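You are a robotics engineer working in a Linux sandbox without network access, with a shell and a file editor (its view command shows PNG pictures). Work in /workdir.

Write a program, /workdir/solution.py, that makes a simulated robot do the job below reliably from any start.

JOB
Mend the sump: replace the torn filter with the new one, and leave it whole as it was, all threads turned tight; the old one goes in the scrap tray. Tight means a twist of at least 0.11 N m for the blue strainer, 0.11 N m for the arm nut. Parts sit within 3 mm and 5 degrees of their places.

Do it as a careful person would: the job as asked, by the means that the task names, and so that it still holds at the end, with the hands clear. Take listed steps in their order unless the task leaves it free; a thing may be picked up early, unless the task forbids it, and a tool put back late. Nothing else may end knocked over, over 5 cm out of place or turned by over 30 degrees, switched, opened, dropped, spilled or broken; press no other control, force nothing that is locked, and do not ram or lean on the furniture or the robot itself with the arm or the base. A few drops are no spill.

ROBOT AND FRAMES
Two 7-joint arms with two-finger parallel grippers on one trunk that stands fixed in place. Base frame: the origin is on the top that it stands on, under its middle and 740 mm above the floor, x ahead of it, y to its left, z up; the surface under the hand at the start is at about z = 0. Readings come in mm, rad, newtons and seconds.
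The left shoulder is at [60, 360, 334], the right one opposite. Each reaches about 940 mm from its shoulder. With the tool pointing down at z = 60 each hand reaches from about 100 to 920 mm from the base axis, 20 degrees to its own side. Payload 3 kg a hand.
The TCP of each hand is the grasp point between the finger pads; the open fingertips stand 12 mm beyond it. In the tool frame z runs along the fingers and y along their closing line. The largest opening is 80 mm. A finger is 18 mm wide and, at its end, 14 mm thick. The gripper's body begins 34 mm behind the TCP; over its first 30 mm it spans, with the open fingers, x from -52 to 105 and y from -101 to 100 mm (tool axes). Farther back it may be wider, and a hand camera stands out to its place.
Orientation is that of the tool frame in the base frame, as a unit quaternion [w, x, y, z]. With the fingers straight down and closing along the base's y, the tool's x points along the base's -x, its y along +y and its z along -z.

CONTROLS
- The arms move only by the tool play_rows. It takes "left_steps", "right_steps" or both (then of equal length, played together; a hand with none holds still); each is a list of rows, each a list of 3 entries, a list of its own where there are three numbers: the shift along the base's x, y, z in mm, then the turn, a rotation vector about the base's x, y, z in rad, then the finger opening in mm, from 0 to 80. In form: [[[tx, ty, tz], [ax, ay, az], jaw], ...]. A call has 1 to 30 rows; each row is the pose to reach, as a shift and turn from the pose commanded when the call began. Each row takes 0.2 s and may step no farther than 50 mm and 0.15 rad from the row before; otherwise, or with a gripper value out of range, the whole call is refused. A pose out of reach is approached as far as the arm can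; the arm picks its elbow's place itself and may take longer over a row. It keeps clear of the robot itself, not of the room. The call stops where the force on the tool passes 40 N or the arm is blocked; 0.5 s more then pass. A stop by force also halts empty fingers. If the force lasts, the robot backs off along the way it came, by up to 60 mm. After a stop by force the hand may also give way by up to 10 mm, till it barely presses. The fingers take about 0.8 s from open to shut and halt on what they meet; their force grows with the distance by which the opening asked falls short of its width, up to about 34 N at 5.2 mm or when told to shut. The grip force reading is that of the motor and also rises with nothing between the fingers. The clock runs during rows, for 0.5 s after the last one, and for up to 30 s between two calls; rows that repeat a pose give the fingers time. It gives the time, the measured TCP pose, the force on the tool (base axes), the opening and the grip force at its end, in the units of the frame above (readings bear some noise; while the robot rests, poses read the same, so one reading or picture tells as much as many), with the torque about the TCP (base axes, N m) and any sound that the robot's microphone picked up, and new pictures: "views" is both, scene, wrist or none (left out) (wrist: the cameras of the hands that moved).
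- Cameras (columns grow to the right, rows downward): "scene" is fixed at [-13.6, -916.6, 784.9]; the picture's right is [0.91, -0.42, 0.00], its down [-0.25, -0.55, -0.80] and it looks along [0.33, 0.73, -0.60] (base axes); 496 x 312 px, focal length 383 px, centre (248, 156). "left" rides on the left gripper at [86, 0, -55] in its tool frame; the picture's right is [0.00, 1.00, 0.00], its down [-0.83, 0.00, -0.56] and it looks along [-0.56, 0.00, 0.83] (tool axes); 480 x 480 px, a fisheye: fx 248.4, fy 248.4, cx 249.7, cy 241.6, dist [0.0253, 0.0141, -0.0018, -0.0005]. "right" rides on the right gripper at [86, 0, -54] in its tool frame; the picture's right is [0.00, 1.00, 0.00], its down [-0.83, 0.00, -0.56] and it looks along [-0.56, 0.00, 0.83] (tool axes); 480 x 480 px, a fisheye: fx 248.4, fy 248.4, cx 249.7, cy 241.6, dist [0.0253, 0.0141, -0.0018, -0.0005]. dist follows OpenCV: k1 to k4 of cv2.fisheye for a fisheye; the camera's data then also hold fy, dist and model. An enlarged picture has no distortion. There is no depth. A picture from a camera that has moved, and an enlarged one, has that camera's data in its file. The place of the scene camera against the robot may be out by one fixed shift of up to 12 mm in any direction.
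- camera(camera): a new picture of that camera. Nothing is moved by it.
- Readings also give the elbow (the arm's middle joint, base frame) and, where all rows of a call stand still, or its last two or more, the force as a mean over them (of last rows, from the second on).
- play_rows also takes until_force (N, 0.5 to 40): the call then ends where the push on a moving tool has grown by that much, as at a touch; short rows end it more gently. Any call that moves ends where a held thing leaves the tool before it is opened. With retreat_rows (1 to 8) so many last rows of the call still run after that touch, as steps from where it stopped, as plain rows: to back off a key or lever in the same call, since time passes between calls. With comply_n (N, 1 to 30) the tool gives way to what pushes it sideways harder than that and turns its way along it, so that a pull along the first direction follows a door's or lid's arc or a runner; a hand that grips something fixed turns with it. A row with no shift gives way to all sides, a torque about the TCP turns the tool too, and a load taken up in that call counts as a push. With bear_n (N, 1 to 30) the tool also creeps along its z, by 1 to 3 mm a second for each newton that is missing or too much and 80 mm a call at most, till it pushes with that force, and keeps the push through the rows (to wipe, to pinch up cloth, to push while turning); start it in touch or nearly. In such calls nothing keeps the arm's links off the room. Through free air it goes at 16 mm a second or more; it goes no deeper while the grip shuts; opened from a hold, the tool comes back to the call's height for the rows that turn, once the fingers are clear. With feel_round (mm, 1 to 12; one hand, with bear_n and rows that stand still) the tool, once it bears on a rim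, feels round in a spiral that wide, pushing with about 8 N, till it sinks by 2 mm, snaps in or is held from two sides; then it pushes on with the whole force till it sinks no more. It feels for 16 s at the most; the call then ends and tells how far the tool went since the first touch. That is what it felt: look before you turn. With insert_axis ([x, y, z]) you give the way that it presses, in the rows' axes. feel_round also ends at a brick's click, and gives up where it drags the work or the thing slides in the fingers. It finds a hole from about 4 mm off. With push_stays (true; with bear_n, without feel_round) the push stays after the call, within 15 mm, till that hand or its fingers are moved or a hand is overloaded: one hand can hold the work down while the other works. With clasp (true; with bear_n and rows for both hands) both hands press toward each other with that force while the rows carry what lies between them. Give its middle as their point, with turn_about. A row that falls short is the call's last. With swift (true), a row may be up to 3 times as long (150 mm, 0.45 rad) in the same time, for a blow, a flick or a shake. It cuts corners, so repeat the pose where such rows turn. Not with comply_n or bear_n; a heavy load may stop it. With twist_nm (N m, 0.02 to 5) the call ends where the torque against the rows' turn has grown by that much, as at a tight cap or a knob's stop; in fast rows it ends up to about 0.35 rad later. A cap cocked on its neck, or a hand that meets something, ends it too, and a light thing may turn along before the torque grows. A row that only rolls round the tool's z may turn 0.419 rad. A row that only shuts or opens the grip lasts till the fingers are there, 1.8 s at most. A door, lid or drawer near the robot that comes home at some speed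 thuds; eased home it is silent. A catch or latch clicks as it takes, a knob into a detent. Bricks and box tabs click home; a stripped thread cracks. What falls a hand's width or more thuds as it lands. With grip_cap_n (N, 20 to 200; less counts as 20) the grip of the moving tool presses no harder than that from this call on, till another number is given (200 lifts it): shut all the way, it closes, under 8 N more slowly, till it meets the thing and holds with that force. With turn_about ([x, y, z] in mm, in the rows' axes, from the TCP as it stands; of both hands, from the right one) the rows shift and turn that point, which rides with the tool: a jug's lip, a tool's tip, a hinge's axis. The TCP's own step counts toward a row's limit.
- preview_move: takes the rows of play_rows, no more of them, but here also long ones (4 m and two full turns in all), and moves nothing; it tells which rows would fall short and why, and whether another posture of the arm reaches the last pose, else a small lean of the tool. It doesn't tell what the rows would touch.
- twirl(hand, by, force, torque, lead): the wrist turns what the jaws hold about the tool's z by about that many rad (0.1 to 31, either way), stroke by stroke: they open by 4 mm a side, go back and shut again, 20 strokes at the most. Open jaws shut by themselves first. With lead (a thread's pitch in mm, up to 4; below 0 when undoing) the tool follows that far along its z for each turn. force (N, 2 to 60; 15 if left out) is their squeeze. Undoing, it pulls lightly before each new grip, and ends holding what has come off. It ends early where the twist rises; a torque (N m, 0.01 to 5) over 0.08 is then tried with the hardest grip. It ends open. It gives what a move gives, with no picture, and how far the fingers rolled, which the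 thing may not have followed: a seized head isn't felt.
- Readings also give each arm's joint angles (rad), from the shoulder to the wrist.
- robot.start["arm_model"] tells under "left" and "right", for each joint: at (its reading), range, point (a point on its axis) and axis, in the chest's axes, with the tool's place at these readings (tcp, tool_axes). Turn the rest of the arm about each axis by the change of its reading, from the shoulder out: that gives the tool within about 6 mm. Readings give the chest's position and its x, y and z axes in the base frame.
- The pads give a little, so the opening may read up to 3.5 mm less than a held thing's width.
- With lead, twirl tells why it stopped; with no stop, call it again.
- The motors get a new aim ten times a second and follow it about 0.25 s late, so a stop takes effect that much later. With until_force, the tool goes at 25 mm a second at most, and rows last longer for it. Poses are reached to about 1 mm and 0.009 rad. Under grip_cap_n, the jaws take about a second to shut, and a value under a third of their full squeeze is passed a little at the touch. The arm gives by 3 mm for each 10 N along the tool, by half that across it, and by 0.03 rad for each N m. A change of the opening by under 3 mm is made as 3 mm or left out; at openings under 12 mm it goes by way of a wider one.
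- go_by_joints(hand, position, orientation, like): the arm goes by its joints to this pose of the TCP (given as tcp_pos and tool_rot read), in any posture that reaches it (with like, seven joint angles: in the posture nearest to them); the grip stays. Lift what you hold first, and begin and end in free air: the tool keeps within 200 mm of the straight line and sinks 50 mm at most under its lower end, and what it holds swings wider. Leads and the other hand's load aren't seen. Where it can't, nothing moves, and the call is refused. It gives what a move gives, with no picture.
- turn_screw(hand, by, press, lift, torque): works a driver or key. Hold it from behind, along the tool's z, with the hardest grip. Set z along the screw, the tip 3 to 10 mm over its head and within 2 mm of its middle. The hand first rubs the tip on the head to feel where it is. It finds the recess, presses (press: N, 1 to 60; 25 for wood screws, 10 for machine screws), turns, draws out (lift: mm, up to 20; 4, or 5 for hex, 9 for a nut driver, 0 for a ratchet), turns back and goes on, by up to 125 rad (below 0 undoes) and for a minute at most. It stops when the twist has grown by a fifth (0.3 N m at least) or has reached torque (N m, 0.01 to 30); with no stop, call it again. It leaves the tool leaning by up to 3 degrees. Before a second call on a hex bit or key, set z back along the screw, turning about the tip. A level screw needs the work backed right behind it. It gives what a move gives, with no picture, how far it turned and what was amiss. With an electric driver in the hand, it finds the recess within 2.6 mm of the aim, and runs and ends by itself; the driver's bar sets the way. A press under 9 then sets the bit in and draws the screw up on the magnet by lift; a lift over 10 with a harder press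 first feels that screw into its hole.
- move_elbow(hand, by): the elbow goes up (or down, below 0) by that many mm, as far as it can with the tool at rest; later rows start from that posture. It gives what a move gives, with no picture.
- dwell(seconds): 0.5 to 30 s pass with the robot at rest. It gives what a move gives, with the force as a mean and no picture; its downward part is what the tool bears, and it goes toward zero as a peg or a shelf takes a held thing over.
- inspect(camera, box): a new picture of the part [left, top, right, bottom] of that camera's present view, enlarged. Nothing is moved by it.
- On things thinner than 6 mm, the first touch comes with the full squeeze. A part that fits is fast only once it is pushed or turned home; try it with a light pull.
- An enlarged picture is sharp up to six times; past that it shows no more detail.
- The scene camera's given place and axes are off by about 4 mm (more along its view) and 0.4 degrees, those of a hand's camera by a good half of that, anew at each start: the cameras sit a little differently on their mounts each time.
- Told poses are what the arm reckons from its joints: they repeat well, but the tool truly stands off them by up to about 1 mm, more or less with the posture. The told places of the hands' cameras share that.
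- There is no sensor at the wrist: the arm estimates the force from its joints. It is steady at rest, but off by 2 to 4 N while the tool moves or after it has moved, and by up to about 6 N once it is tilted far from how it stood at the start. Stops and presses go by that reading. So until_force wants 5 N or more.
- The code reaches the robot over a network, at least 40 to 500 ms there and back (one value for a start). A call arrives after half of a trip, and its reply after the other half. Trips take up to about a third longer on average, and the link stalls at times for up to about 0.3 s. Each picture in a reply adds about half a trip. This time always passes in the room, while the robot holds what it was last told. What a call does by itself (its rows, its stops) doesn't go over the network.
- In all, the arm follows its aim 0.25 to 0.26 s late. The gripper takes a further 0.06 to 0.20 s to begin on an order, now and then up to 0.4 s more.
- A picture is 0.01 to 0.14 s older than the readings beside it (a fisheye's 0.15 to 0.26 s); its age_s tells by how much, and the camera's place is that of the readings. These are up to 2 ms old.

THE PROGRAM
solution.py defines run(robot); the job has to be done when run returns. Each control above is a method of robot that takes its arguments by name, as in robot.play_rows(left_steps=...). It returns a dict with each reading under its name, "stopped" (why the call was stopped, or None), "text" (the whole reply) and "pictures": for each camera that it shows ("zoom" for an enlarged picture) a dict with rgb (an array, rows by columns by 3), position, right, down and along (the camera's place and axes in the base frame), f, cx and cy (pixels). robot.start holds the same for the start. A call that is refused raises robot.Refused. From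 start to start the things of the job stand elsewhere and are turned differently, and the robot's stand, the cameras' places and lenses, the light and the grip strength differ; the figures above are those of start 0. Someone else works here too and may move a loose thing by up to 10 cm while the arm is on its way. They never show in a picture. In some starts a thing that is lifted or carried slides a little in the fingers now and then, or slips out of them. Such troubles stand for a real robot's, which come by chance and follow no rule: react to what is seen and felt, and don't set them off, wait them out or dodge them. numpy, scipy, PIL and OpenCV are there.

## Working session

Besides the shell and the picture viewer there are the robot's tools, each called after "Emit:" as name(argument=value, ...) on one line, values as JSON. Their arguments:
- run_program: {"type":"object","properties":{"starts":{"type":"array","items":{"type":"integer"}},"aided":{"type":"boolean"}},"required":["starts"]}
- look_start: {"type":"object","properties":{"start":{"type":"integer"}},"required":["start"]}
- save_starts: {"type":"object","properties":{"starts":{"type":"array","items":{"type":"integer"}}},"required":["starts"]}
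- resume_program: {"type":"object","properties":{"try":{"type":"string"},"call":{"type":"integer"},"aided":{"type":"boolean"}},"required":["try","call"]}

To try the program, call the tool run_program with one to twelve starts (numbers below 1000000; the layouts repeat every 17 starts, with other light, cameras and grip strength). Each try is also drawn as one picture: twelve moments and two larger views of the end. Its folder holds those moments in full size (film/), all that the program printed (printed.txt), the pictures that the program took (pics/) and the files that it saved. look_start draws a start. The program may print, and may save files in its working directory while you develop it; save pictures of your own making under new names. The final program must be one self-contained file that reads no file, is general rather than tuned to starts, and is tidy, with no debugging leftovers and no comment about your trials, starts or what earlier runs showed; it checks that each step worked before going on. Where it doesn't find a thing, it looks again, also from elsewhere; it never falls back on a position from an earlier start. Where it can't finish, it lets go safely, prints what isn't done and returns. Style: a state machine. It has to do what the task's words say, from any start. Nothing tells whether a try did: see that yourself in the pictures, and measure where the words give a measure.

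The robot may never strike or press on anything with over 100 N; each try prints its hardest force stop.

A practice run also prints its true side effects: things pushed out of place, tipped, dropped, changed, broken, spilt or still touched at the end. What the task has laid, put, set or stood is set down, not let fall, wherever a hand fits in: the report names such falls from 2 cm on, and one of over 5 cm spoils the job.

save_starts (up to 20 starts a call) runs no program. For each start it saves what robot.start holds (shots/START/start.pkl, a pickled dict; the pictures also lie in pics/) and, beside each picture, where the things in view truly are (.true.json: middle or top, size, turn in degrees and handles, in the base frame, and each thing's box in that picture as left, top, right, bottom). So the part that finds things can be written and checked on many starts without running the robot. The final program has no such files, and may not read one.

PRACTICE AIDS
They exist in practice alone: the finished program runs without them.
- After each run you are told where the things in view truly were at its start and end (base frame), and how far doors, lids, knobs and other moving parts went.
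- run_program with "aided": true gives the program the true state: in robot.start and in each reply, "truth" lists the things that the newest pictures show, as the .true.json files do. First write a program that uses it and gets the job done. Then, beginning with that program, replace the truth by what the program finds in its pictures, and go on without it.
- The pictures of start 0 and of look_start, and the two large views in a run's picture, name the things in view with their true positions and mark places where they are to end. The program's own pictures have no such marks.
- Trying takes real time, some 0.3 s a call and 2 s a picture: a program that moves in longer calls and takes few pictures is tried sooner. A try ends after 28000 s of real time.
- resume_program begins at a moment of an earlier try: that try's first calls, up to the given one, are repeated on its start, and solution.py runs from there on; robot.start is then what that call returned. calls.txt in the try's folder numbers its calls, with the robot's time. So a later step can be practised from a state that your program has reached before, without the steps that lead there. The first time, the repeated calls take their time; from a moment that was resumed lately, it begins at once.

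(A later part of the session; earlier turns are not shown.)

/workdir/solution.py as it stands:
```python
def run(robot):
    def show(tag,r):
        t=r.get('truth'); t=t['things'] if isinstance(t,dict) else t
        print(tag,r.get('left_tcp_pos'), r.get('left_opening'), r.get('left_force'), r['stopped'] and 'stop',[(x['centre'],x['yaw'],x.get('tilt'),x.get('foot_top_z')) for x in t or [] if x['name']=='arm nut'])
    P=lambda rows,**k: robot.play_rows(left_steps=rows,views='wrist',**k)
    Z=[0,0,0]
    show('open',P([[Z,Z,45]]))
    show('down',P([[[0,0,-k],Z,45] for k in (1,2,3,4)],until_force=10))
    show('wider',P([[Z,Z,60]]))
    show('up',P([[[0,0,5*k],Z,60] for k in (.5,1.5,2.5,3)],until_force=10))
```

```bash
cd /workdir && ls && wc -l src/*.py src_v1/*.py && cat build.sh
```

```text
__pycache__
base_x.py
build.sh
cam_x.py
dv.py
ev_align.py
ev_grip.py
ev_start.py
fitdims.py
hook.py
kin_x.py
lg.sh
mont.py
pics
runs
shots
solution.py
src
src_v1
start0
t1.py
t2.py
tmp
   216 src/a_geom.py
   147 src/b_parts.py
   245 src/c_vision.py
   200 src/d_arm.py
   167 src/e_bench.py
   336 src/f_hands.py
   109 src/g_job.py
    93 src/z_dev.py
   198 src_v1/a_geom.py
   120 src_v1/b_parts.py
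   243 src_v1/c_vision.py
   200 src_v1/d_arm.py
   167 src_v1/e_bench.py
   336 src_v1/f_hands.py
   109 src_v1/g_job.py
    93 src_v1/z_dev.py
  2979 total
#!/bin/bash
# usage: build.sh final | build.sh [resume-state.pkl] [hook.py]
cd /workdir
if [ "$1" = final ]; then cat src/[a-g]_*.py > solution.py
else (cat src/[a-g]_*.py; echo; echo "RESUME = '${1:+/workdir/$1}'"; echo "HOOK = '${2:+/workdir/$2}'"; cat src/z_dev.py) > solution.py; fi
python3 -m py_compile solution.py && wc -l solution.py
```

```bash
cd /workdir && cat src/a_geom.py src/b_parts.py
```

```text
"""Mend the dishwasher sump: swap the torn filter for the new one and close the sump up again.

Lengths are in mm and poses are 4 x 4 matrices in the base frame. Things are found with the hand
cameras, by fitting models of the parts to the pictures.
"""
import math
from collections import Counter
from dataclasses import dataclass, replace
from enum import Enum

import cv2
import numpy as np
from scipy import ndimage
from scipy.spatial.transform import Rotation

# ---------------------------------------------------------------------------------------------
# Poses
# ---------------------------------------------------------------------------------------------

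TOOL_DOWN = np.diag([-1.0, 1.0, -1.0, 1.0])


def pose(shift=(0, 0, 0), turn=(0, 0, 0)):
    """The pose with this shift and this rotation vector."""
    matrix = np.eye(4)
    matrix[:3, :3] = Rotation.from_rotvec(turn).as_matrix()
    matrix[:3, 3] = shift
    return matrix


def flat(x, y, z=0.0, yaw=0.0):
    """An upright pose; yaw is in degrees."""
    return pose((x, y, z), (0, 0, math.radians(yaw)))


def tool_pose(point, yaw, tilt=0.0):
    """The tool pointing down, leaning by tilt about its closing line (camera low if above 0)."""
    return flat(*point, yaw) @ pose(turn=(0, -math.radians(tilt), 0)) @ TOOL_DOWN


def inverse(matrix):
    return np.linalg.inv(matrix)


def apply(matrix, points):
    return np.asarray(points, float) @ matrix[:3, :3].T + matrix[:3, 3]


def lifted(matrix, height):
    return pose((0, 0, height)) @ matrix


def about(point, motion):
    """The motion, carried out about this point instead of the origin."""
    return pose(point) @ motion @ pose(np.negative(point))


def turn_of(matrix):
    return Rotation.from_matrix(matrix[:3, :3]).as_rotvec()


def angle_between(first, second):
    return math.degrees(np.linalg.norm(turn_of(first @ inverse(second))))


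def yaw_of(matrix):
    """The heading in degrees, read from the y axis, which a lean of the tool leaves level."""
    return math.degrees(math.atan2(-matrix[0, 1], matrix[1, 1]))


def lean_of(matrix):
    """The angle in degrees between the pose's z axis and straight up."""
    return math.degrees(math.acos(np.clip(matrix[2, 2], -1, 1)))


def gap(first, second):
    """The level distance between two poses."""
    return float(np.linalg.norm(first[:2, 3] - second[:2, 3]))


def wrapped(degrees):
    return (degrees + 180.0) % 360.0 - 180.0


# ---------------------------------------------------------------------------------------------
# Shapes
# ---------------------------------------------------------------------------------------------

class Solid:
    """A convex outline (counter-clockwise) drawn up from z0 to z1."""

    def __init__(self, outline, z0, z1, smooth=False):
        self.outline = np.array(outline, float)
        self.z0, self.z1, self.smooth = z0, z1, smooth
        sides = np.roll(self.outline, -1, 0) - self.outline
        outward = np.c_[sides[:, 1], -sides[:, 0]] / np.linalg.norm(sides, axis=1)[:, None]
        self.normals = np.r_[np.c_[outward, np.zeros(len(outward))], [[0, 0, 1], [0, 0, -1]]]
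        self.offsets = np.r_[(outward * self.outline).sum(1), z1, -z0]
        self.corners = np.r_[self.ring(z0), self.ring(z1)]
        ends = np.r_[np.roll(self.ring(z0), -1, 0), np.roll(self.ring(z1), -1, 0)]
        self.skin = self.corners if smooth else np.r_[self.corners, (self.corners + ends) / 2]

    def ring(self, z):
        return np.c_[self.outline, np.full(len(self.outline), z)]

    def hides(self, points, eye):
        """Which points are hidden from the eye by this solid."""
        outside = points @ self.normals.T - (self.offsets - 0.3)
        rate = (eye - points) @ self.normals.T
        with np.errstate(divide="ignore", invalid="ignore"):
            crossing = -outside / rate
        enter = np.where(rate < 0, crossing, 0).max(1)
        leave = np.where(rate >= 0, crossing, 1).min(1)
        return np.maximum(enter, 0) < np.minimum(leave, 1)

    def uprights(self, eye):
        """The upright edges that show: every corner, or the two sides of a round solid."""
        if not self.smooth:
            return self.outline
        centre = self.outline.mean(0)
        radius = np.linalg.norm(self.outline[0] - centre)
        away = eye[:2] - centre
        if np.linalg.norm(away) < 1.05 * radius:
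            return np.zeros((0, 2))
        spread = math.acos(radius / np.linalg.norm(away))
        angles = math.atan2(away[1], away[0]) + np.array([-spread, spread])
        return centre + radius * np.c_[np.cos(angles), np.sin(angles)]


def circle(radius, x=0.0, y=0.0):
    angles = np.arange(36) * math.tau / 36
    return np.c_[x + radius * np.cos(angles), y + radius * np.sin(angles)]


def rectangle(x0, x1, y0, y1):
    return np.array([[x0, y0], [x1, y0], [x1, y1], [x0, y1]], float)


def rounded_rectangle(half_x, half_y, radius):
    angles = np.radians([quarter + part for quarter in (0, 90, 180, 270) for part in (1, 45, 89)])
    outward = np.c_[np.cos(angles), np.sin(angles)]
    return np.sign(outward) * [half_x - radius, half_y - radius] + radius * outward


def cylinder(radius, z0, z1, x=0.0, y=0.0):
    return Solid(circle(radius, x, y), z0, z1, smooth=True)


def block(x0, x1, y0, y1, z0, z1):
    return Solid(rectangle(x0, x1, y0, y1), z0, z1)


def along_line(starts, ends, spacing=3.0):
    """Points and directions spread over straight pieces."""
    points, directions = [np.zeros((0, 3))], [np.zeros((0, 3))]
    for start, end in zip(starts, ends):
        length = np.linalg.norm(end - start)
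        count = max(1, int(length / spacing))
        points.append(start + ((np.arange(count) + 0.5) / count)[:, None] * (end - start))
        directions.append(np.tile((end - start) / length, (count, 1)))
    return np.concatenate(points), np.concatenate(directions)


class Shape:
    """Solids that hide what is behind them, and the loops of edges that show in a picture."""

    def __init__(self, solids, loops):
        self.solids, self.loops = solids, loops
        rings = [np.c_[outline, np.full(len(outline), z)] for outline, z in loops]
        self.points, self.directions = along_line(
            np.concatenate(rings), np.concatenate([np.roll(ring, -1, 0) for ring in rings]))
        self.corners = np.concatenate([solid.corners for solid in solids])

    def edges(self, eye):
        """Points and directions of the edges, with the upright ones as the eye sees them."""
        feet, heads = [], []
        for solid in self.solids:
            for x, y in solid.uprights(eye):
                if solid.z1 - solid.z0 > 6:
                    feet.append(np.array([x, y, solid.z0 + 1]))
                    heads.append(np.array([x, y, solid.z1 - 2]))
        points, directions = along_line(feet, heads, 2.0)
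        return np.r_[self.points, points], np.r_[self.directions, directions]

    def hides(self, points, eye):
        return np.any([solid.hides(points, eye) for solid in self.solids], axis=0)

    def bottom(self, where):
        return apply(where, self.corners)[:, 2].min()

    def top(self, where):
        return apply(where, self.corners)[:, 2].max()


def joined(placed):
    """One shape from (shape, upright pose) pairs."""
    solids, loops = [], []
    for shape, where in placed:
        turn, shift, rise = where[:2, :2].T, where[:2, 3], where[2, 3]
        solids += [Solid(s.outline @ turn + shift, s.z0 + rise, s.z1 + rise, s.smooth)
                   for s in shape.solids]
        loops += [(outline @ turn + shift, z + rise) for outline, z in shape.loops]
    return Shape(solids, loops)


def cloud(solids, spacing=12.0):
    """Points all over the solids' surfaces, for clearance tests."""
    clouds = []
    for solid in solids:
        spans = zip(solid.corners.min(0), solid.corners.max(0))
        axes = [np.linspace(low, high, 2 + int((high - low) / spacing)) for low, high in spans]
        points = np.stack(np.meshgrid(*axes), -1).reshape(-1, 3)
        depth = (solid.offsets - points @ solid.normals.T).min(1)
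        clouds += [points[(depth > -0.5) & (depth < spacing / 2)], solid.corners[::3]]
    return np.concatenate(clouds)

# ---------------------------------------------------------------------------------------------
# The things of the job. Each has its origin under its middle; the sump's long axis is its y.
# ---------------------------------------------------------------------------------------------

SPINDLE_Y, WELL_Y = -45.0, 40.0


def frame(half_x, half_y, wall, z0, z1):
    """Four walls round a hollow."""
    x, y = half_x - wall, half_y - wall
    return [block(-half_x, -x, -half_y, half_y, z0, z1), block(x, half_x, -half_y, half_y, z0, z1),
            block(-x, x, -half_y, -y, z0, z1), block(-x, x, y, half_y, z0, z1)]


def sump_shape():
    board, box = rectangle(-85.2, 85.2, -130.2, 130.2), rectangle(-66, 66, -100, 100)
    solids = [Solid(board, 0, 11.2), Solid(box, 11.2, 50), *frame(66, 100, 11, 50, 70),
              *frame(66, 100, 3, 70, 76.5), cylinder(12, 50, 112, y=SPINDLE_Y),
              cylinder(7, 112, 135, y=SPINDLE_Y), cylinder(5, 135, 148, y=SPINDLE_Y)]
    return Shape(solids, [(board, 11.2), (box, 11.2), (box, 76.5), (circle(25, y=WELL_Y), 50)])


def nut_shape():
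    return Shape([cylinder(15.35, 0, 15.1), cylinder(11.7, 15.1, 20.6)],
                 [(circle(5.5), 0), (circle(15.35), 0), (circle(15.35), 15.1), (circle(11.7), 20.6)])


def spray_arm_shape():
    blade = np.array([[13.6, 15], [19, 60], [8.2, 150], [-8.2, 150], [-19, 60], [-13.6, 15]])
    rings = [(circle(radius), z) for radius in (20.6, 8.5) for z in (0, 21.5)]
    blades = [(side * blade, z) for side in (1, -1) for z in (5, 15.5)]
    nozzles = [(circle(2.6, y=side * y), 18.5) for side in (1, -1) for y in (50, 79.5, 108, 135)]
    return Shape([cylinder(20.6, 0, 21.5), Solid(blade, 5, 15.5), Solid(-blade, 5, 15.5)],
                 rings + blades + nozzles)


def strainer_shape():
    return Shape([cylinder(14, 0, 25.6), cylinder(24.7, 25.6, 29), cylinder(16.1, 29, 49.3)],
                 [(circle(14), 0), (circle(24.7), 25.6), (circle(24.7), 29), (circle(16.1), 29),
                  (circle(16.1), 49.3)])


def screen_shape():
    plate, fin = rectangle(-61, 61, -95.3, 95.3), rectangle(-24.6, 24.6, -12.8, -2.2)
    return Shape([Solid(plate, 0, 2), Solid(fin, 2, 20)],
                 [(plate, 2), (fin, 2), (fin, 20), (circle(18.1, y=WELL_Y), 2),
                  (circle(15.5, y=SPINDLE_Y), 2)])


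def filter_shape():
    return Shape([cylinder(24, 0, 56.8)], [(circle(radius), z) for radius in (24, 19.9) for z in (0, 56.8)])


def tray_shape():
    return Shape([block(-60, 60, -50, 50, 0, 4), *frame(63, 53, 4, 4, 27.5)],
                 [(rounded_rectangle(64.6, 54.8, 10), 28)])


def finger_solids(opening):
    """The two fingers in the tool's frame, tips first."""
    solids = []
    for side in (1, -1):
        for half_width, near, far, z0, z1 in ((10, -0.5, 15, -4, 13), (10.5, -0.5, 20, -12, -4),
                                              (11.5, 5, 26, -20, -12), (12, 10, 29, -34, -20)):
            ys = sorted((side * (opening / 2 + near), side * (opening / 2 + far)))
            solids.append(block(-half_width, half_width, *ys, z0, z1))
    return solids


@dataclass
class Grip:
    """A way of holding a thing."""
    pose: np.ndarray              # the thing's, in the tool
    width: float                  # between the fingers
    for_sump: bool = False        # whether the thing can go in and out of its seat so


def grips(point, width, yaws=(0,), tilts=(0,), for_sump=False):
    return [Grip(inverse(tool_pose(point, yaw, tilt)), width, for_sump) for tilt in tilts for yaw in yaws]


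@dataclass(eq=False)
class Thing:
    name: str
    shape: Shape
    colour: str = "plain"
    round: bool = False
    leans: tuple = ()             # about its y axis, at which it may also lie after a fall
    grips: list = ()              # for when it is upright; the usual one first
    seat: np.ndarray = None       # its pose in the sump
    entry: float = 0.0            # how high above its seat it first meets a close fit
    seat_yaws: tuple = ()         # between which the hand fits round it there; none if all do
    pitch: float = 0.0            # of its thread
    thread: float = 0.0           # how far it sinks from the thread's start to its seat
    pose: np.ndarray = None       # where it is; None while it is carried or lost
    last: np.ndarray = None       # where it was before it got lost
    fell: bool = False            # so that it may be any way up
    seated: bool = False          # in its seat, or on its thread
    undone: float = 0.0           # how far up its thread it then is
    fitted: bool = False          # put back, tight and checked

    def __post_init__(self):
        corners = self.shape.corners
        self.middle = np.array([0, 0, corners[:, 2].max() / 2])
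        self.radius = np.linalg.norm(corners - self.middle, axis=1).max()
        self.cloud = cloud(self.shape.solids)
        self.rests = [self.resting(pose(turn=(0, math.radians(lean), 0))) for lean in (0, *self.leans)]

    def resting(self, where):
        """Turned as at where, but lying on the table with its middle over the origin."""
        return pose(-np.r_[apply(where, self.middle)[:2], self.shape.bottom(where)]) @ where

    def spins(self, where):
        """Whether a turn about the upright makes no difference to it at this pose."""
        return self.round and abs(where[2, 2]) > 0.97

    def in_sump(self):
        return lifted(self.seat, self.undone)


def make_things():
    """The things of the job by name."""
    aslant = (-20, -35, 20)
    filter_data = dict(round=True, leans=(90,), seat=flat(0, WELL_Y, 12), entry=38, seat_yaws=(-90,),
                       grips=grips((0, 0, 52), 48, for_sump=True) + grips((0, 0, 50), 48, tilts=aslant))
    things = [
        Thing("arm nut", nut_shape(), round=True, leans=(90, 180), seated=True,
              seat=flat(0, SPINDLE_Y, 135), entry=13, pitch=2, thread=12,
              grips=grips((0, 0, 14.5), 31, for_sump=True) + grips((0, 0, 17.5), 31, tilts=aslant)),
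        Thing("spray arm", spray_arm_shape(), leans=(90, 180), seated=True,
              seat=flat(0, SPINDLE_Y, 112), entry=23,
              grips=grips((0, 0, 15), 40, (-90, 90), for_sump=True)
              + grips((0, 0, 17.5), 40, (-90, 90), (-25,))
              + [grip for y, width in ((60, 38), (-60, 38), (105, 29), (-105, 29))
                 for grip in grips((0, y, 14.5), width, (-90, 90))]),
        Thing("blue strainer", strainer_shape(), "blue", round=True, leans=(67, 113, 180), seated=True,
              seat=flat(0, WELL_Y, 47), entry=25, seat_yaws=(-135, -45), pitch=4, thread=3.2,
              grips=grips((0, 0, 45), 33, for_sump=True) + grips((0, 0, 47), 33, tilts=aslant)),
        Thing("steel screen", screen_shape(), seated=True, seat=flat(0, 0, 70), entry=42,
              grips=grips((0, -3, 17.5), 50, (90,), (0, -12), for_sump=True)
              + grips((0, -7.5, 19.5), 50, (-90, 90), (0, -25))
              + grips((0, -7.5, 19.5), 11, (0, 180), (0, -25))),
        Thing("torn filter", filter_shape(), seated=True, **filter_data),
        Thing("filter", filter_shape(), **filter_data),
        Thing("scrap tray", tray_shape(), "red"),
        Thing("sump", sump_shape(), "any")]
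    return {thing.name: thing for thing in things}
```

```bash
cd /workdir && cat src/c_vision.py
```

```text
# ---------------------------------------------------------------------------------------------
# Seeing
# ---------------------------------------------------------------------------------------------

ON_A_TOP = np.array([50, 50, 1e-3, 1e-5, 1e-5, 1.0])    # how free a pose is: shifts, then turns
IN_THE_GRIP = np.array([5, 0.7, 5, 0.01, 0.2, 0.02])
NEARLY_LEVEL = np.array([5, 5, 2, 0.005, 0.005, 0.02])
ANY_WAY = np.array([10, 10, 10, 0.2, 0.2, 0.2])
MOUNT_PLAY = np.array([2.5, 2.5, 2.5, 0.006, 0.006, 0.006])


def told_pose(picture):
    """The camera's pose as the robot tells it."""
    columns = np.column_stack([picture[key] for key in ("right", "down", "along", "position")])
    return np.r_[columns, [[0, 0, 0, 1]]]


class View:
    """A picture of a hand camera, with the tool's pose and opening when it was taken."""

    def __init__(self, picture, tool, opening, mount):
        self.picture, self.tool, self.opening = picture, tool, opening
        self.told = told_pose(picture)
        self.remount(mount)
        rgb = picture["rgb"].astype(np.float32)
        self.log = np.log(cv2.GaussianBlur(rgb, (0, 0), 0.7) + 8)
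        self.usable = self.free_of_hand(rgb)
        self.colours = self.sort_colours(rgb)

    def remount(self, mount):
        """Take the camera to sit off its told place by mount."""
        self.camera = self.told @ mount
        self.to_camera = inverse(self.camera)
        self.eye = self.camera[:3, 3]

    def pixels(self, local):
        """Where points that are given in the camera's axes show in the fisheye picture."""
        lens = self.picture
        side = np.hypot(local[..., 0], local[..., 1]) + 1e-9
        angle = np.minimum(np.arctan2(side, local[..., 2]), 1.7)
        scale = angle * np.polyval([*lens["dist"][::-1], 1.0], angle ** 2) / side
        return np.stack([lens["cx"] + lens["f"] * scale * local[..., 0],
                         lens["cy"] + lens["fy"] * scale * local[..., 1]], -1)

    def project(self, points):
        return self.pixels(apply(self.to_camera, points))

    def read(self, image, pixels):
        """The image's values at these pixels; zero outside of it."""
        grid = pixels.astype(np.float32).reshape(-1, pixels.shape[-2], 2)
        values = cv2.remap(image, grid, None, cv2.INTER_LINEAR)
        return values.reshape(pixels.shape[:-1] + image.shape[2:])

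    def paint(self, image, solids, where, value=1.0):
        for solid in solids:
            hull = cv2.convexHull(self.project(apply(where, solid.skin)).astype(np.float32))
            cv2.fillConvexPoly(image, np.round(hull * 8).astype(np.int32), value, shift=3)
        return image

    def free_of_hand(self, rgb):
        """One where the picture shows the room: inside the lens's circle, and not the gripper."""
        rows, columns = np.indices(rgb.shape[:2])
        inside = np.hypot(columns - self.picture["cx"], rows - self.picture["cy"]) < 276
        usable = inside.astype(np.float32)
        usable[:2] = usable[-2:] = usable[:, :2] = usable[:, -2:] = 0
        self.paint(usable, finger_solids(self.opening), self.tool, 0.0)
        brow = self.project(apply(self.tool, [(19, y, -32) for y in range(-120, 121, 10)]))
        below = np.r_[brow, [[2 * rgb.shape[1], 2 * rgb.shape[0]], [-rgb.shape[1], 2 * rgb.shape[0]]]]
        cv2.fillPoly(usable, [np.round(below).astype(np.int32)], 0.0)
        return usable

    def sort_colours(self, rgb):
        """Masks of the colours that matter, with the gripper's white body taken as neutral."""
        log = np.log(cv2.GaussianBlur(rgb, (0, 0), 1.0) + 4)
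        white = np.median(log[-30:-4, 190:310].reshape(-1, 3), axis=0)
        red, green, blue = np.moveaxis(log - white, -1, 0)
        warm, yellow = red - green, green - blue
        masks = {"green": (warm < -0.11) & (yellow > -0.06) & (yellow - warm > 0.17),
                 "red": (warm > 0.55) & (yellow < 0.3),
                 "blue": (warm < -0.1) & (yellow < -0.2)}
        masks["plain"] = ~np.any(list(masks.values()), axis=0)
        masks["any"] = ~masks["green"]
        masks["brown"] = (warm > 0.17) & (yellow > 0.3)
        return {name: mask.astype(np.float32) for name, mask in masks.items()}

    def hidden_by(self, others):
        """The usable part of the picture, without what these (shape, pose) pairs cover."""
        covered = np.zeros_like(self.usable)
        for shape, where in others:
            self.paint(covered, shape.solids, where)
        return self.usable * (1 - cv2.dilate(covered, np.ones((5, 5))))


def shown_edges(view, shape, where, others):
    """The shape's edge points that the view shows, and their normals in the picture."""
    eye = apply(inverse(where), view.eye)
    points, directions = shape.edges(eye)
    world = apply(where, points)
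    pixels = view.project(world)
    keep = ~shape.hides(points, eye) & (view.read(view.usable, pixels) > 0.99)
    for other, other_where in others:
        back = inverse(other_where)
        keep &= ~other.hides(apply(back, world), apply(back, view.eye))
    tangents = view.project(apply(where, points + directions)) - pixels
    tangents /= np.linalg.norm(tangents, axis=1)[:, None] + 1e-9
    return points[keep], pixels[keep], np.c_[-tangents[:, 1], tangents[:, 0]][keep]


def nearest_edges(view, pixels, normals, reach):
    """How far along each normal the picture's likeliest edge lies, and how strong it is."""
    steps = np.arange(-reach - 1, reach + 1.01, 0.5)
    line = pixels[:, None] + steps[:, None] * normals[:, None]
    sideways = (normals[:, ::-1] * [1, -1])[:, None]
    profile = sum(view.read(view.log, line + k * sideways) for k in (-1, 0, 1)) / 3
    slope = profile[:, 2:] - profile[:, :-2]
    shade = slope.mean(-1, keepdims=True)
    strength = np.sqrt(shade[..., 0] ** 2 + 3 * ((slope - shade) ** 2).sum(-1))
    before, middle, after = strength[:, :-2], strength[:, 1:-1], strength[:, 2:]
    peaks = (middle >= before) & (middle > after) & (view.read(view.usable, line)[:, 2:-2] > 0.99)
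    best = np.argmax(peaks * np.sqrt(middle) * np.exp(-(steps[2:-2] / reach) ** 2), axis=1)
    before, middle, after, peaks = (a[np.arange(len(best)), best]
                                    for a in (before, middle, after, peaks))
    fine = 0.25 * (after - before) / np.maximum(2 * middle - before - after, 1e-6)
    return steps[2:-2][best] + np.clip(fine, -0.25, 0.25), middle * peaks


def fit_edges(views, shape, start, others=(), freedom=ON_A_TOP, axes=None, mount=None,
              reaches=(8, 6, 4, 3, 2.5, 2.5)):
    """Move the shape till its edges lie on those in the views; with a mount, fit the camera's too.

    Returns the pose, the share of the shown edges that it explains, and the mount.
    """
    spread = freedom if mount is None else np.r_[freedom, MOUNT_PLAY]
    axes = pose(apply(start, shape.corners.mean(0))) if axes is None else axes
    change, share = np.zeros(len(spread)), 0.0

    def place(values):
        if mount is not None:
            for view in views:
                view.remount(mount @ pose(values[6:9], values[9:]))
        return axes @ pose(values[:3], values[3:6]) @ inverse(axes) @ start

    for reach in reaches:
        where = place(change)
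        shown = [shown_edges(view, shape, where, others) for view in views]
        if min(len(points) for points, _, _ in shown) < 12:
            return where, 0.0, mount
        found = [nearest_edges(view, pixels, normals, reach)
                 for view, (_, pixels, normals) in zip(views, shown)]
        offsets, strengths = (np.concatenate(values) for values in zip(*found))

        def moved(values):
            there = place(values)
            return np.concatenate([((view.project(apply(there, points)) - pixels) * normals).sum(1)
                                   for view, (points, pixels, normals) in zip(views, shown)])

        slopes = np.column_stack([moved(change + step) * 100 for step in np.diag(spread / 100)])
        step, misses = np.zeros(len(spread)), offsets
        for width in (reach, reach / 2, reach / 3, reach / 4):
            weights = np.minimum(strengths / 0.06, 1) ** 2 / (1 + (misses / width) ** 2) ** 2
            step = np.linalg.solve(slopes.T @ (weights[:, None] * slopes) + np.eye(len(spread)),
                                   slopes.T @ (weights * offsets) - change / spread)
            misses = offsets - slopes @ step
        change = change + step * spread
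        share = float(np.mean((abs(misses) < 1.0) & (strengths > 0.025)))
    where = place(change)
    return where, share, None if mount is None else mount @ pose(change[6:9], change[9:])


def outline_score(view, thing, where, usable, colour=None):
    """Near one if the thing's colour fills its outline in the picture and stops there."""
    own = view.paint(np.zeros_like(usable), thing.shape.solids, where)
    left, top, width, height = cv2.boundingRect(own.astype(np.uint8))
    box = np.s_[max(top - 6, 0):top + height + 6, max(left - 6, 0):left + width + 6]
    own, usable, mask = own[box], usable[box], view.colours[colour or thing.colour][box]
    halo = (cv2.dilate(own, np.ones((11, 11))) - own) * usable
    inside = own * usable
    if inside.sum() < max(30, 0.4 * own.sum()) or halo.sum() < 30:
        return 0.0
    return float((mask * inside).sum() / inside.sum() - (mask * halo).sum() / halo.sum())


def slide_outline(view, thing, where, usable):
    """Shift and turn the thing on its top to the best outline score."""
    score = outline_score(view, thing, where, usable)
    for step in (10, 5, 2.5):
        moves = [flat(step, 0), flat(-step, 0), flat(0, step), flat(0, -step)]
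        if not thing.spins(where):
            moves += [flat(0, 0, 0, sign * math.degrees(step / thing.radius)) for sign in (1, -1)]
        for _ in range(12):
            trials = [about(apply(where, thing.middle), move) @ where for move in moves]
            scores = [outline_score(view, thing, trial, usable) for trial in trials]
            if max(scores) <= score + 1e-4:
                break
            score, where = max(scores), trials[int(np.argmax(scores))]
    return where, score


def likely_places(view, thing, rest, usable, near, span, count=3, cell=4.0):
    """Poses within span of near where a plan of the picture looks like the thing resting so."""
    half = int((thing.radius + 40) / cell)
    axis = np.arange(-int(span / cell) - half, int(span / cell) + half + 1) * cell
    xs, ys = np.meshgrid(near[0] + axis, near[1] + axis)
    pixels = view.project(np.stack([xs, ys, np.full_like(xs, apply(rest, thing.middle)[2])], -1))
    seen = view.read(usable, pixels)
    plan = view.read(view.colours[thing.colour], pixels) * seen + 0.4 * (1 - seen)
    yaws = [0] if thing.spins(rest) else range(0, 180, 6 if thing.radius > 100 else 15)
    responses = []
    for yaw in yaws:
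        own = np.zeros((2 * half + 1, 2 * half + 1), np.float32)
        for solid in thing.shape.solids:
            corners = apply(flat(0, 0, 0, yaw) @ rest, solid.corners)[:, :2] / cell + half
            cv2.fillConvexPoly(own, cv2.convexHull(np.round(corners).astype(np.int32)), 1.0)
        halo = cv2.dilate(own, np.ones((13, 13))) - cv2.dilate(own, np.ones((5, 5)))
        responses.append(cv2.matchTemplate(plan, own / own.sum() - halo / halo.sum(), cv2.TM_CCORR))
    responses = np.array(responses)
    best = responses.max(0)
    peaks = np.argwhere((best == ndimage.maximum_filter(best, 9)) & (best > 0.25))
    peaks = sorted(peaks, key=lambda peak: -best[tuple(peak)])[:count]
    return [flat(xs[r + half, c + half], ys[r + half, c + half], 0,
                 yaws[int(np.argmax(responses[:, r, c]))]) @ rest for r, c in peaks]


def judge(view, thing, start, others, usable):
    """Fit the thing on its top. Returns how well it fits, 2 at best and 0 if not at all, and its pose."""
    where, share, _ = fit_edges([view], thing.shape, start, others)
    outline = outline_score(view, thing, where, usable)
    stained = outline_score(view, thing, where, usable, "brown") > 0.12
    if share < 0.45 or outline < 0.55 or ("filter" in thing.name and stained != ("torn" in thing.name)):
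        return 0.0, where
    return share + outline, where


def search(view, thing, others, usable, near, span, rests):
    """(quality, pose) for where the thing may be on the table within span of near; the best first."""
    found = []
    for rest in rests:
        for guess in likely_places(view, thing, rest, usable, near, span):
            guess, score = slide_outline(view, thing, guess, usable)
            if score > 0.45:
                steps = 1 if thing.spins(rest) else 6 if thing.radius < 50 else 2
                turns = [about(apply(guess, thing.middle), flat(0, 0, 0, 360 * k / steps))
                         for k in range(steps)]
                found += [judge(view, thing, turn @ guess, others, usable) for turn in turns]
    return sorted((entry for entry in found if entry[0] > 1.25), key=lambda entry: -entry[0])
```

```bash
cd /workdir && cat src_v1/d_arm.py src_v1/e_bench.py
```

```text
# ---------------------------------------------------------------------------------------------
# Moving
# ---------------------------------------------------------------------------------------------

class Trouble(Exception):
    """A step didn't work out; it may be tried again."""


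class Dropped(Trouble):
    """What the hand held has left it."""


HAND_BODY = cloud([block(-28, 28, -101, 101, -100, -34), block(-52, -28, -18, 18, -74, -36),
                   block(66, 106, -18, 18, -76, -35), cylinder(50, -250, -100)], 14)


def hand_points(opening):
    """Points of the hand in the tool's frame, for clearance tests."""
    return np.r_[HAND_BODY, cloud(finger_solids(opening), 20)]


class Arm:
    """One arm: its readings, the pose it was last told, and what it holds."""

    def __init__(self, robot, side, rest_bearing):
        self.robot, self.side = robot, side
        self.mirror = 1 if side == "left" else -1
        self.shoulder = np.add(robot.start["arm_model"][side]["point"][0],
                               robot.start["chest position"])
        self.rest = tool_pose(self.at_bearing(rest_bearing, 420, 450), rest_bearing)
        self.note(robot.start)
        self.aim, self.jaw = self.tool, 80.0
        self.mount = np.eye(4)                  # the camera's true place against the told one
        self.sump = None                        # the sump's pose as this arm measures it
        self.held, self.grip = None, None       # a thing, and its pose in the tool

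    def note(self, reply):
        w, x, y, z = reply[f"{self.side}_tool_rot"]
        self.tool = pose(reply[f"{self.side}_tcp_pos"], Rotation.from_quat([x, y, z, w]).as_rotvec())
        self.opening = reply[f"{self.side}_opening"]
        self.joints = reply[f"{self.side}_joint angles"]

    def bearing(self, point):
        """The point's direction from the shoulder in degrees, and its level distance."""
        x, y = point[:2] - self.shoulder[:2]
        return math.degrees(math.atan2(y, x)), math.hypot(x, y)

    def at_bearing(self, degrees, distance, z):
        angle = math.radians(degrees)
        return np.array([self.shoulder[0] + distance * math.cos(angle),
                         self.shoulder[1] + distance * math.sin(angle), z])

    def easy_yaw(self, point):
        """The tool's yaw there at which the last joint is in the middle of its range."""
        return self.bearing(point)[0] - 45 * self.mirror

    def roll(self, tool):
        return wrapped(yaw_of(tool) - self.easy_yaw(tool[:3, 3]))

    def strain(self, tool):
        """Zero for an easy pose; one where a joint comes to its end or the other arm is met."""
        along = tool[:3, 2]
        flange = tool[:3, 3] - 207 * along - self.shoulder
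        outward = flange * [1, 1, 0]
        outward = outward - (outward @ along) * along
        stretch = np.linalg.norm(flange - 88 * outward / np.linalg.norm(outward))
        across = -2 * self.shoulder[:2] * [0, 1]
        passing = np.clip(across @ flange[:2] / (flange[:2] @ flange[:2]), 0, 1) * flange[:2] - across
        roll, lean = abs(self.roll(tool)), 180 - lean_of(tool)
        return max((265 - stretch) / 85, (stretch - 630) / 75, (roll - 95) / 60,
                   (260 - np.linalg.norm(passing)) / 75, 0.0) + roll / 2000 + lean / 500

    def rows_for(self, poses):
        rows, before = [], np.zeros(3)
        for there in poses:
            turn = turn_of(there @ inverse(self.aim))
            if np.linalg.norm(turn - before) > math.pi:
                turn = turn * (1 - math.tau / np.linalg.norm(turn))
            rows.append([(there[:3, 3] - self.aim[:3, 3]).tolist(), turn.tolist(), float(self.jaw)])
            before = turn
        return rows

    def play(self, poses, **options):
        """Go through these poses, one a row. Returns why the arm stopped early, or None."""
        while poses:
            now, poses = poses[:30], poses[30:]
            reply = self.robot.play_rows(**{f"{self.side}_steps": self.rows_for(now)}, **options)
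            self.note(reply)
            stopped = reply["stopped"] or ("out of reach" if "out of reach" in reply["text"] else None)
            self.aim = self.tool if stopped or "bear_n" in options else now[-1]
            if self.held and self.opening < self.held.width - 10:
                raise Dropped(f"the {self.held.name} left the {self.side} hand")
            if stopped:
                return stopped
        return None

    def between(self, start, end, share, round_base):
        """A pose on the way; the wrist turns the way that its last joint allows."""
        first, last = self.bearing(start[:3, 3]), self.bearing(end[:3, 3])
        swing = self.roll(end) - self.roll(start) + last[0] - first[0]
        point = start[:3, 3] + share * (end[:3, 3] - start[:3, 3])
        if round_base:
            point = self.at_bearing(*np.add(first, share * np.subtract(last, first)), point[2])
        rest = turn_of(flat(0, 0, 0, -swing) @ end @ inverse(start))
        there = flat(0, 0, 0, share * swing) @ pose(turn=share * rest) @ start
        there[:3, 3] = point
        return there

    def path(self, start, end, step=42.0, round_base=False):
        """The rows from start to end, with a gentle beginning and ending."""
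        marks = [self.between(start, end, k / 8, round_base) for k in range(9)]
        count = math.ceil(8 * max(max(np.linalg.norm(b[:3, 3] - a[:3, 3]) / step,
                                      np.linalg.norm(turn_of(b @ inverse(a))) / 0.14)
                                  for a, b in zip(marks, marks[1:])))
        lengths = np.r_[0.5, np.ones(count - 1), 0.5] if count > 1 else np.ones(1)
        return [self.between(start, end, share, round_base)
                for share in np.cumsum(lengths) / lengths.sum()]

    def follow(self, poses):
        """Move through free air, and come to rest."""
        stopped = self.play(poses + poses[-1:])
        if stopped:
            raise Trouble(f"the {self.side} arm stopped on its way: {stopped}")

    def move(self, target, step=42.0):
        self.follow(self.path(self.aim, target, step))

    def settle(self, target):
        """Go to a pose close by, and take out what is left of the level error and the lean."""
        if not np.allclose(self.aim, target, atol=1e-3):
            self.move(target, 20)
        for _ in range(2):
            shift = (target[:3, 3] - self.tool[:3, 3]) * [1, 1, 0]
            turn = turn_of(target @ inverse(self.tool))
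            if np.linalg.norm(shift) < 0.65 and np.linalg.norm(turn) < 0.008:
                break
            corrected = pose(turn=0.7 * turn) @ self.aim
            corrected[:3, 3] = self.aim[:3, 3] + 0.6 * shift
            self.follow([corrected])
            self.aim = target

    def feel(self, height, force=7.0, step=4.0):
        """Go up or down to this height slowly, but stop at a touch. Returns whether it touched."""
        start = self.aim
        stopped = self.play(self.path(start, lifted(start, height - start[2, 3]), step),
                            until_force=force)
        if stopped:
            self.aim = lifted(start, self.tool[2, 3] - start[2, 3])
        return stopped is not None

    def spin(self, degrees):
        """Roll the tool briskly about its own axis, anticlockwise from above."""
        start, count = self.aim, math.ceil(abs(degrees) / 22)
        stopped = self.play([start @ flat(0, 0, 0, -degrees * (k + 1) / count) for k in range(count)])
        if stopped:
            raise Trouble(f"the {self.side} wrist stopped turning: {stopped}")

    def screw(self, degrees, axis, pitch, torque):
        """Follow a thread about an upright axis. Returns whether that much torque stopped it."""
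        start, count = self.aim, math.ceil(abs(degrees) / 8.4)

        def turned(angle):
            return pose(axis) @ flat(0, 0, pitch * angle / 360, angle) @ pose(-axis) @ start

        stopped = self.play([turned(degrees * (k + 1) / count) for k in range(count)], twist_nm=torque)
        if stopped:
            self.aim = turned(np.clip(degrees / 2 + wrapped(yaw_of(self.tool) - yaw_of(start) - degrees / 2),
                                      *sorted((0, degrees))))
        return stopped is not None

    def open(self, opening):
        self.held, self.jaw = None, opening
        self.play([self.aim])

    def shut(self, width):
        """Shut the fingers; returns whether they hold something of this width."""
        self.jaw = 0
        self.play([self.aim] * 2)
        return width - 4 < self.opening < width + 3

    def in_reach(self, poses):
        """Whether the robot itself finds that it can go through these poses."""
        rows = self.rows_for(poses)[::-math.ceil(len(poses) / 30)][::-1]
        return "every row is in reach" in self.robot.preview_move(**{f"{self.side}_steps": rows})["text"]

    def raise_elbow(self):
        """Bring the elbow back up if it has drifted to the side."""
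        if abs(self.joints[2] * math.sin(self.joints[1])) > 0.3:
            self.note(self.robot.move_elbow(hand=self.side, by=150))

    def look(self):
        picture = self.robot.camera(camera=self.side)["pictures"][self.side]
        return View(picture, self.tool, self.opening, self.mount)

    def body(self):
        """Points of the hand, and of what it holds, in the tool's frame."""
        if self.held:
            return np.r_[hand_points(self.opening), apply(self.grip, self.held.cloud)]
        return hand_points(max(self.opening, self.jaw))

# ---------------------------------------------------------------------------------------------
# The bench: what stands where, where there is room, and how to get there
# ---------------------------------------------------------------------------------------------

CELL = 5.0
GRID = np.stack(np.meshgrid(np.arange(-200, 1000, CELL), np.arange(-1100, 1100, CELL),
                            indexing="ij"), -1)
UNKNOWN_HEIGHT = 285.0      # taken for all that is neither bare table nor a thing of the job
LOOSE_HEIGHT = 58.0         # a loose thing may have been moved to anywhere
CLEARANCE = 15.0
CEILING = 520.0
MIDDLE = np.array([400.0, 0.0, 0.0])


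def cells(points):
    index = np.round((points[..., :2] - GRID[0, 0]) / CELL).astype(int)
    return tuple(np.clip(index[..., k], 0, GRID.shape[k] - 1) for k in (0, 1))


def widened(image, margin):
    size = 2 * int(round(margin / CELL)) + 1
    return cv2.dilate(image, cv2.getStructuringElement(cv2.MORPH_ELLIPSE, (size, size)))


def disc(centre, radius):
    return np.linalg.norm(GRID - centre[:2], axis=-1) < radius


def relief(placed):
    """How high these (shape, pose) pairs stand on each cell."""
    heights = np.zeros(GRID.shape[:2], np.float32)
    for shape, where in placed:
        for solid in shape.solids:
            corners = apply(where, solid.corners)
            outline = cv2.convexHull(np.c_[cells(corners)[::-1]].astype(np.int32))
            heights = np.maximum(heights, cv2.fillConvexPoly(np.zeros_like(heights), outline,
                                                             corners[:, 2].max()))
    return heights


@dataclass
class Stance:
    """An arm's way of holding a thing at some place, and how awkward it is."""
    arm: Arm
    grip: np.ndarray
    tool: np.ndarray = None
    cost: float = math.inf


class Bench:
    def __init__(self, things, arms):
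        self.things = things
        self.bare = np.zeros(GRID.shape[:2], bool)
        self.columns = np.any([disc(np.zeros(2), 85)] + [disc(arm.shoulder, 90) for arm in arms], axis=0)
        self.barred = []        # (arm, tool pose) that the robot has found out of its reach

    def placed(self, *without):
        """(shape, pose) of all other things whose place is known."""
        return [(thing.shape, thing.pose) for thing in self.things.values()
                if thing.pose is not None and thing not in without]

    def in_sump(self):
        return [thing for thing in self.things.values() if thing.seated or thing.name == "sump"]

    def note_table(self, view):
        """Mark the table that this view shows to be bare."""
        green = cv2.erode(view.colours["green"] * view.usable, np.ones((3, 3)))
        pixels = view.project(np.dstack([GRID, np.zeros(GRID.shape[:2])]))
        self.bare |= (view.read(green, pixels) > 0.99) & disc(view.eye, 2.2 * view.eye[2])

    def heights(self, *without):
        """How high things stand on each cell, with a margin round them."""
        self.bare |= widened(relief(self.placed()), 20) > 0
        unknown = cv2.morphologyEx((~self.bare).astype(np.float32), cv2.MORPH_OPEN, np.ones((5, 5)))
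        return np.maximum(widened(unknown, 10) * UNKNOWN_HEIGHT,
                          widened(relief(self.placed(*without)), 7))

    def headroom(self, points, heights):
        """How far the nearest of these points is above what stands under it."""
        under = cells(points)
        return -math.inf if self.columns[under].any() else (points[:, 2] - heights[under]).min()

    def is_barred(self, arm, tool):
        return any(arm is who and gap(tool, there) < 40
                   and np.linalg.norm(turn_of(tool @ inverse(there))) < 0.3 for who, there in self.barred)

    def stance(self, arm, thing, grip, where, heights, in_sump=False):
        """The arm's easiest tool pose that holds the thing at where with this grip."""
        tools = [where @ inverse(grip)]
        if thing.round and in_sump and thing.grip_yaws:
            tools = [where @ flat(0, 0, 0, yaw) @ inverse(grip) for yaw in thing.grip_yaws[:1]]
            if lean_of(tools[0]) < 170:
                return Stance(arm, grip)
        elif thing.round:
            easy = arm.easy_yaw(where[:3, 3]) - yaw_of(tools[0])
            tools = [where @ flat(0, 0, 0, easy + yaw) @ inverse(grip) for yaw in range(-120, 121, 15)]
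        hand = hand_points(min(thing.width + 20, 80))
        costs = [max(arm.strain(tool), arm.strain(lifted(tool, 100))) for tool in tools]
        for k in np.argsort(costs):
            if (costs[k] < 1.1 and self.headroom(apply(tools[k], hand), heights) > 0
                    and not self.is_barred(arm, tools[k])):
                return Stance(arm, grip, tools[k], costs[k])
        return Stance(arm, grip)

    def spot(self, thing, stances, near, kept_free=()):
        """A free place on the table for the thing, at which all these arms can hold it."""
        heights = self.heights(thing)
        taken = (heights > 0) | (widened(self.columns.astype(np.float32), 40) > 0)
        for centre in kept_free:
            taken |= disc(centre, 45)
        room = ndimage.distance_transform_edt(~taken) * CELL
        points = GRID[::4, ::4][room[::4, ::4] > 30]
        options = []
        for yaw in (0,) if thing.round else range(0, 360, 15):
            footprint = apply(flat(0, 0, 0, yaw), thing.cloud)[:, :2]
            margins = room[cells(points[:, None] + footprint)].min(1)
            costs = np.linalg.norm(points - near[:2], axis=1) / 2500 + np.maximum(55 - margins, 0) / 100
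            options += [(cost, *point, yaw) for cost, point, margin in zip(costs, points, margins)
                        if margin > 20]
        best, best_cost = None, 1.2
        for cost, x, y, yaw in sorted(options):
            if cost >= best_cost:
                break
            if all(180 < s.arm.bearing(np.array([x, y]))[1] < 800 for s in stances):
                where = flat(x, y, 0, yaw)
                cost += sum(self.stance(s.arm, thing, s.grip, where, heights).cost for s in stances)
                if cost < best_cost:
                    best, best_cost = where, cost
        if best is None:
            raise Trouble(f"there is no room for the {thing.name}")
        return best

    def routes(self, arm, target):
        """Ways over all things to target, or to as little above it as is clear; the best first."""
        heights, body = np.maximum(self.heights(), LOOSE_HEIGHT), arm.body()

        def clear_height(tool):
            return tool[2, 3] + CLEARANCE - self.headroom(apply(tool, body), heights)

        def inward(tool):
            way = (MIDDLE - tool[:3, 3]) * [1, 1, 0]
            return pose(way * min(1, 130 / (np.linalg.norm(way) + 1e-6))) @ tool

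        def raised(tool, level):
            return lifted(tool, max(level - tool[2, 3], 0))

        def legs(stops, round_base=False):
            return [tool for a, b in zip(stops, stops[1:]) if not np.allclose(a, b, atol=1e-3)
                    for tool in arm.path(a, b, round_base=round_base)]

        start, routes = arm.aim, []
        end = raised(target, min(clear_height(target), CEILING))
        for stops in ([start, end], [start, inward(end), end], [start, inward(start), end],
                      [start, inward(start), inward(end), end]):
            for round_base in (False, True):
                level = 0.0
                for _ in range(3):
                    way = legs([raised(stop, level) for stop in stops], round_base)
                    lacking = [clear for tool in way if (clear := clear_height(tool)) > tool[2, 3] + 1]
                    if not lacking or max(lacking) > CEILING:
                        break
                    level = max(lacking + [level])
                if not lacking:
                    way = legs([start, raised(start, level)]) + way + legs([raised(end, level), end])
                    routes.append((len(way) + 60 * max(map(arm.strain, way + [end])), way or [end]))
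        return [way for _, way in sorted(routes, key=lambda route: route[0])]
```

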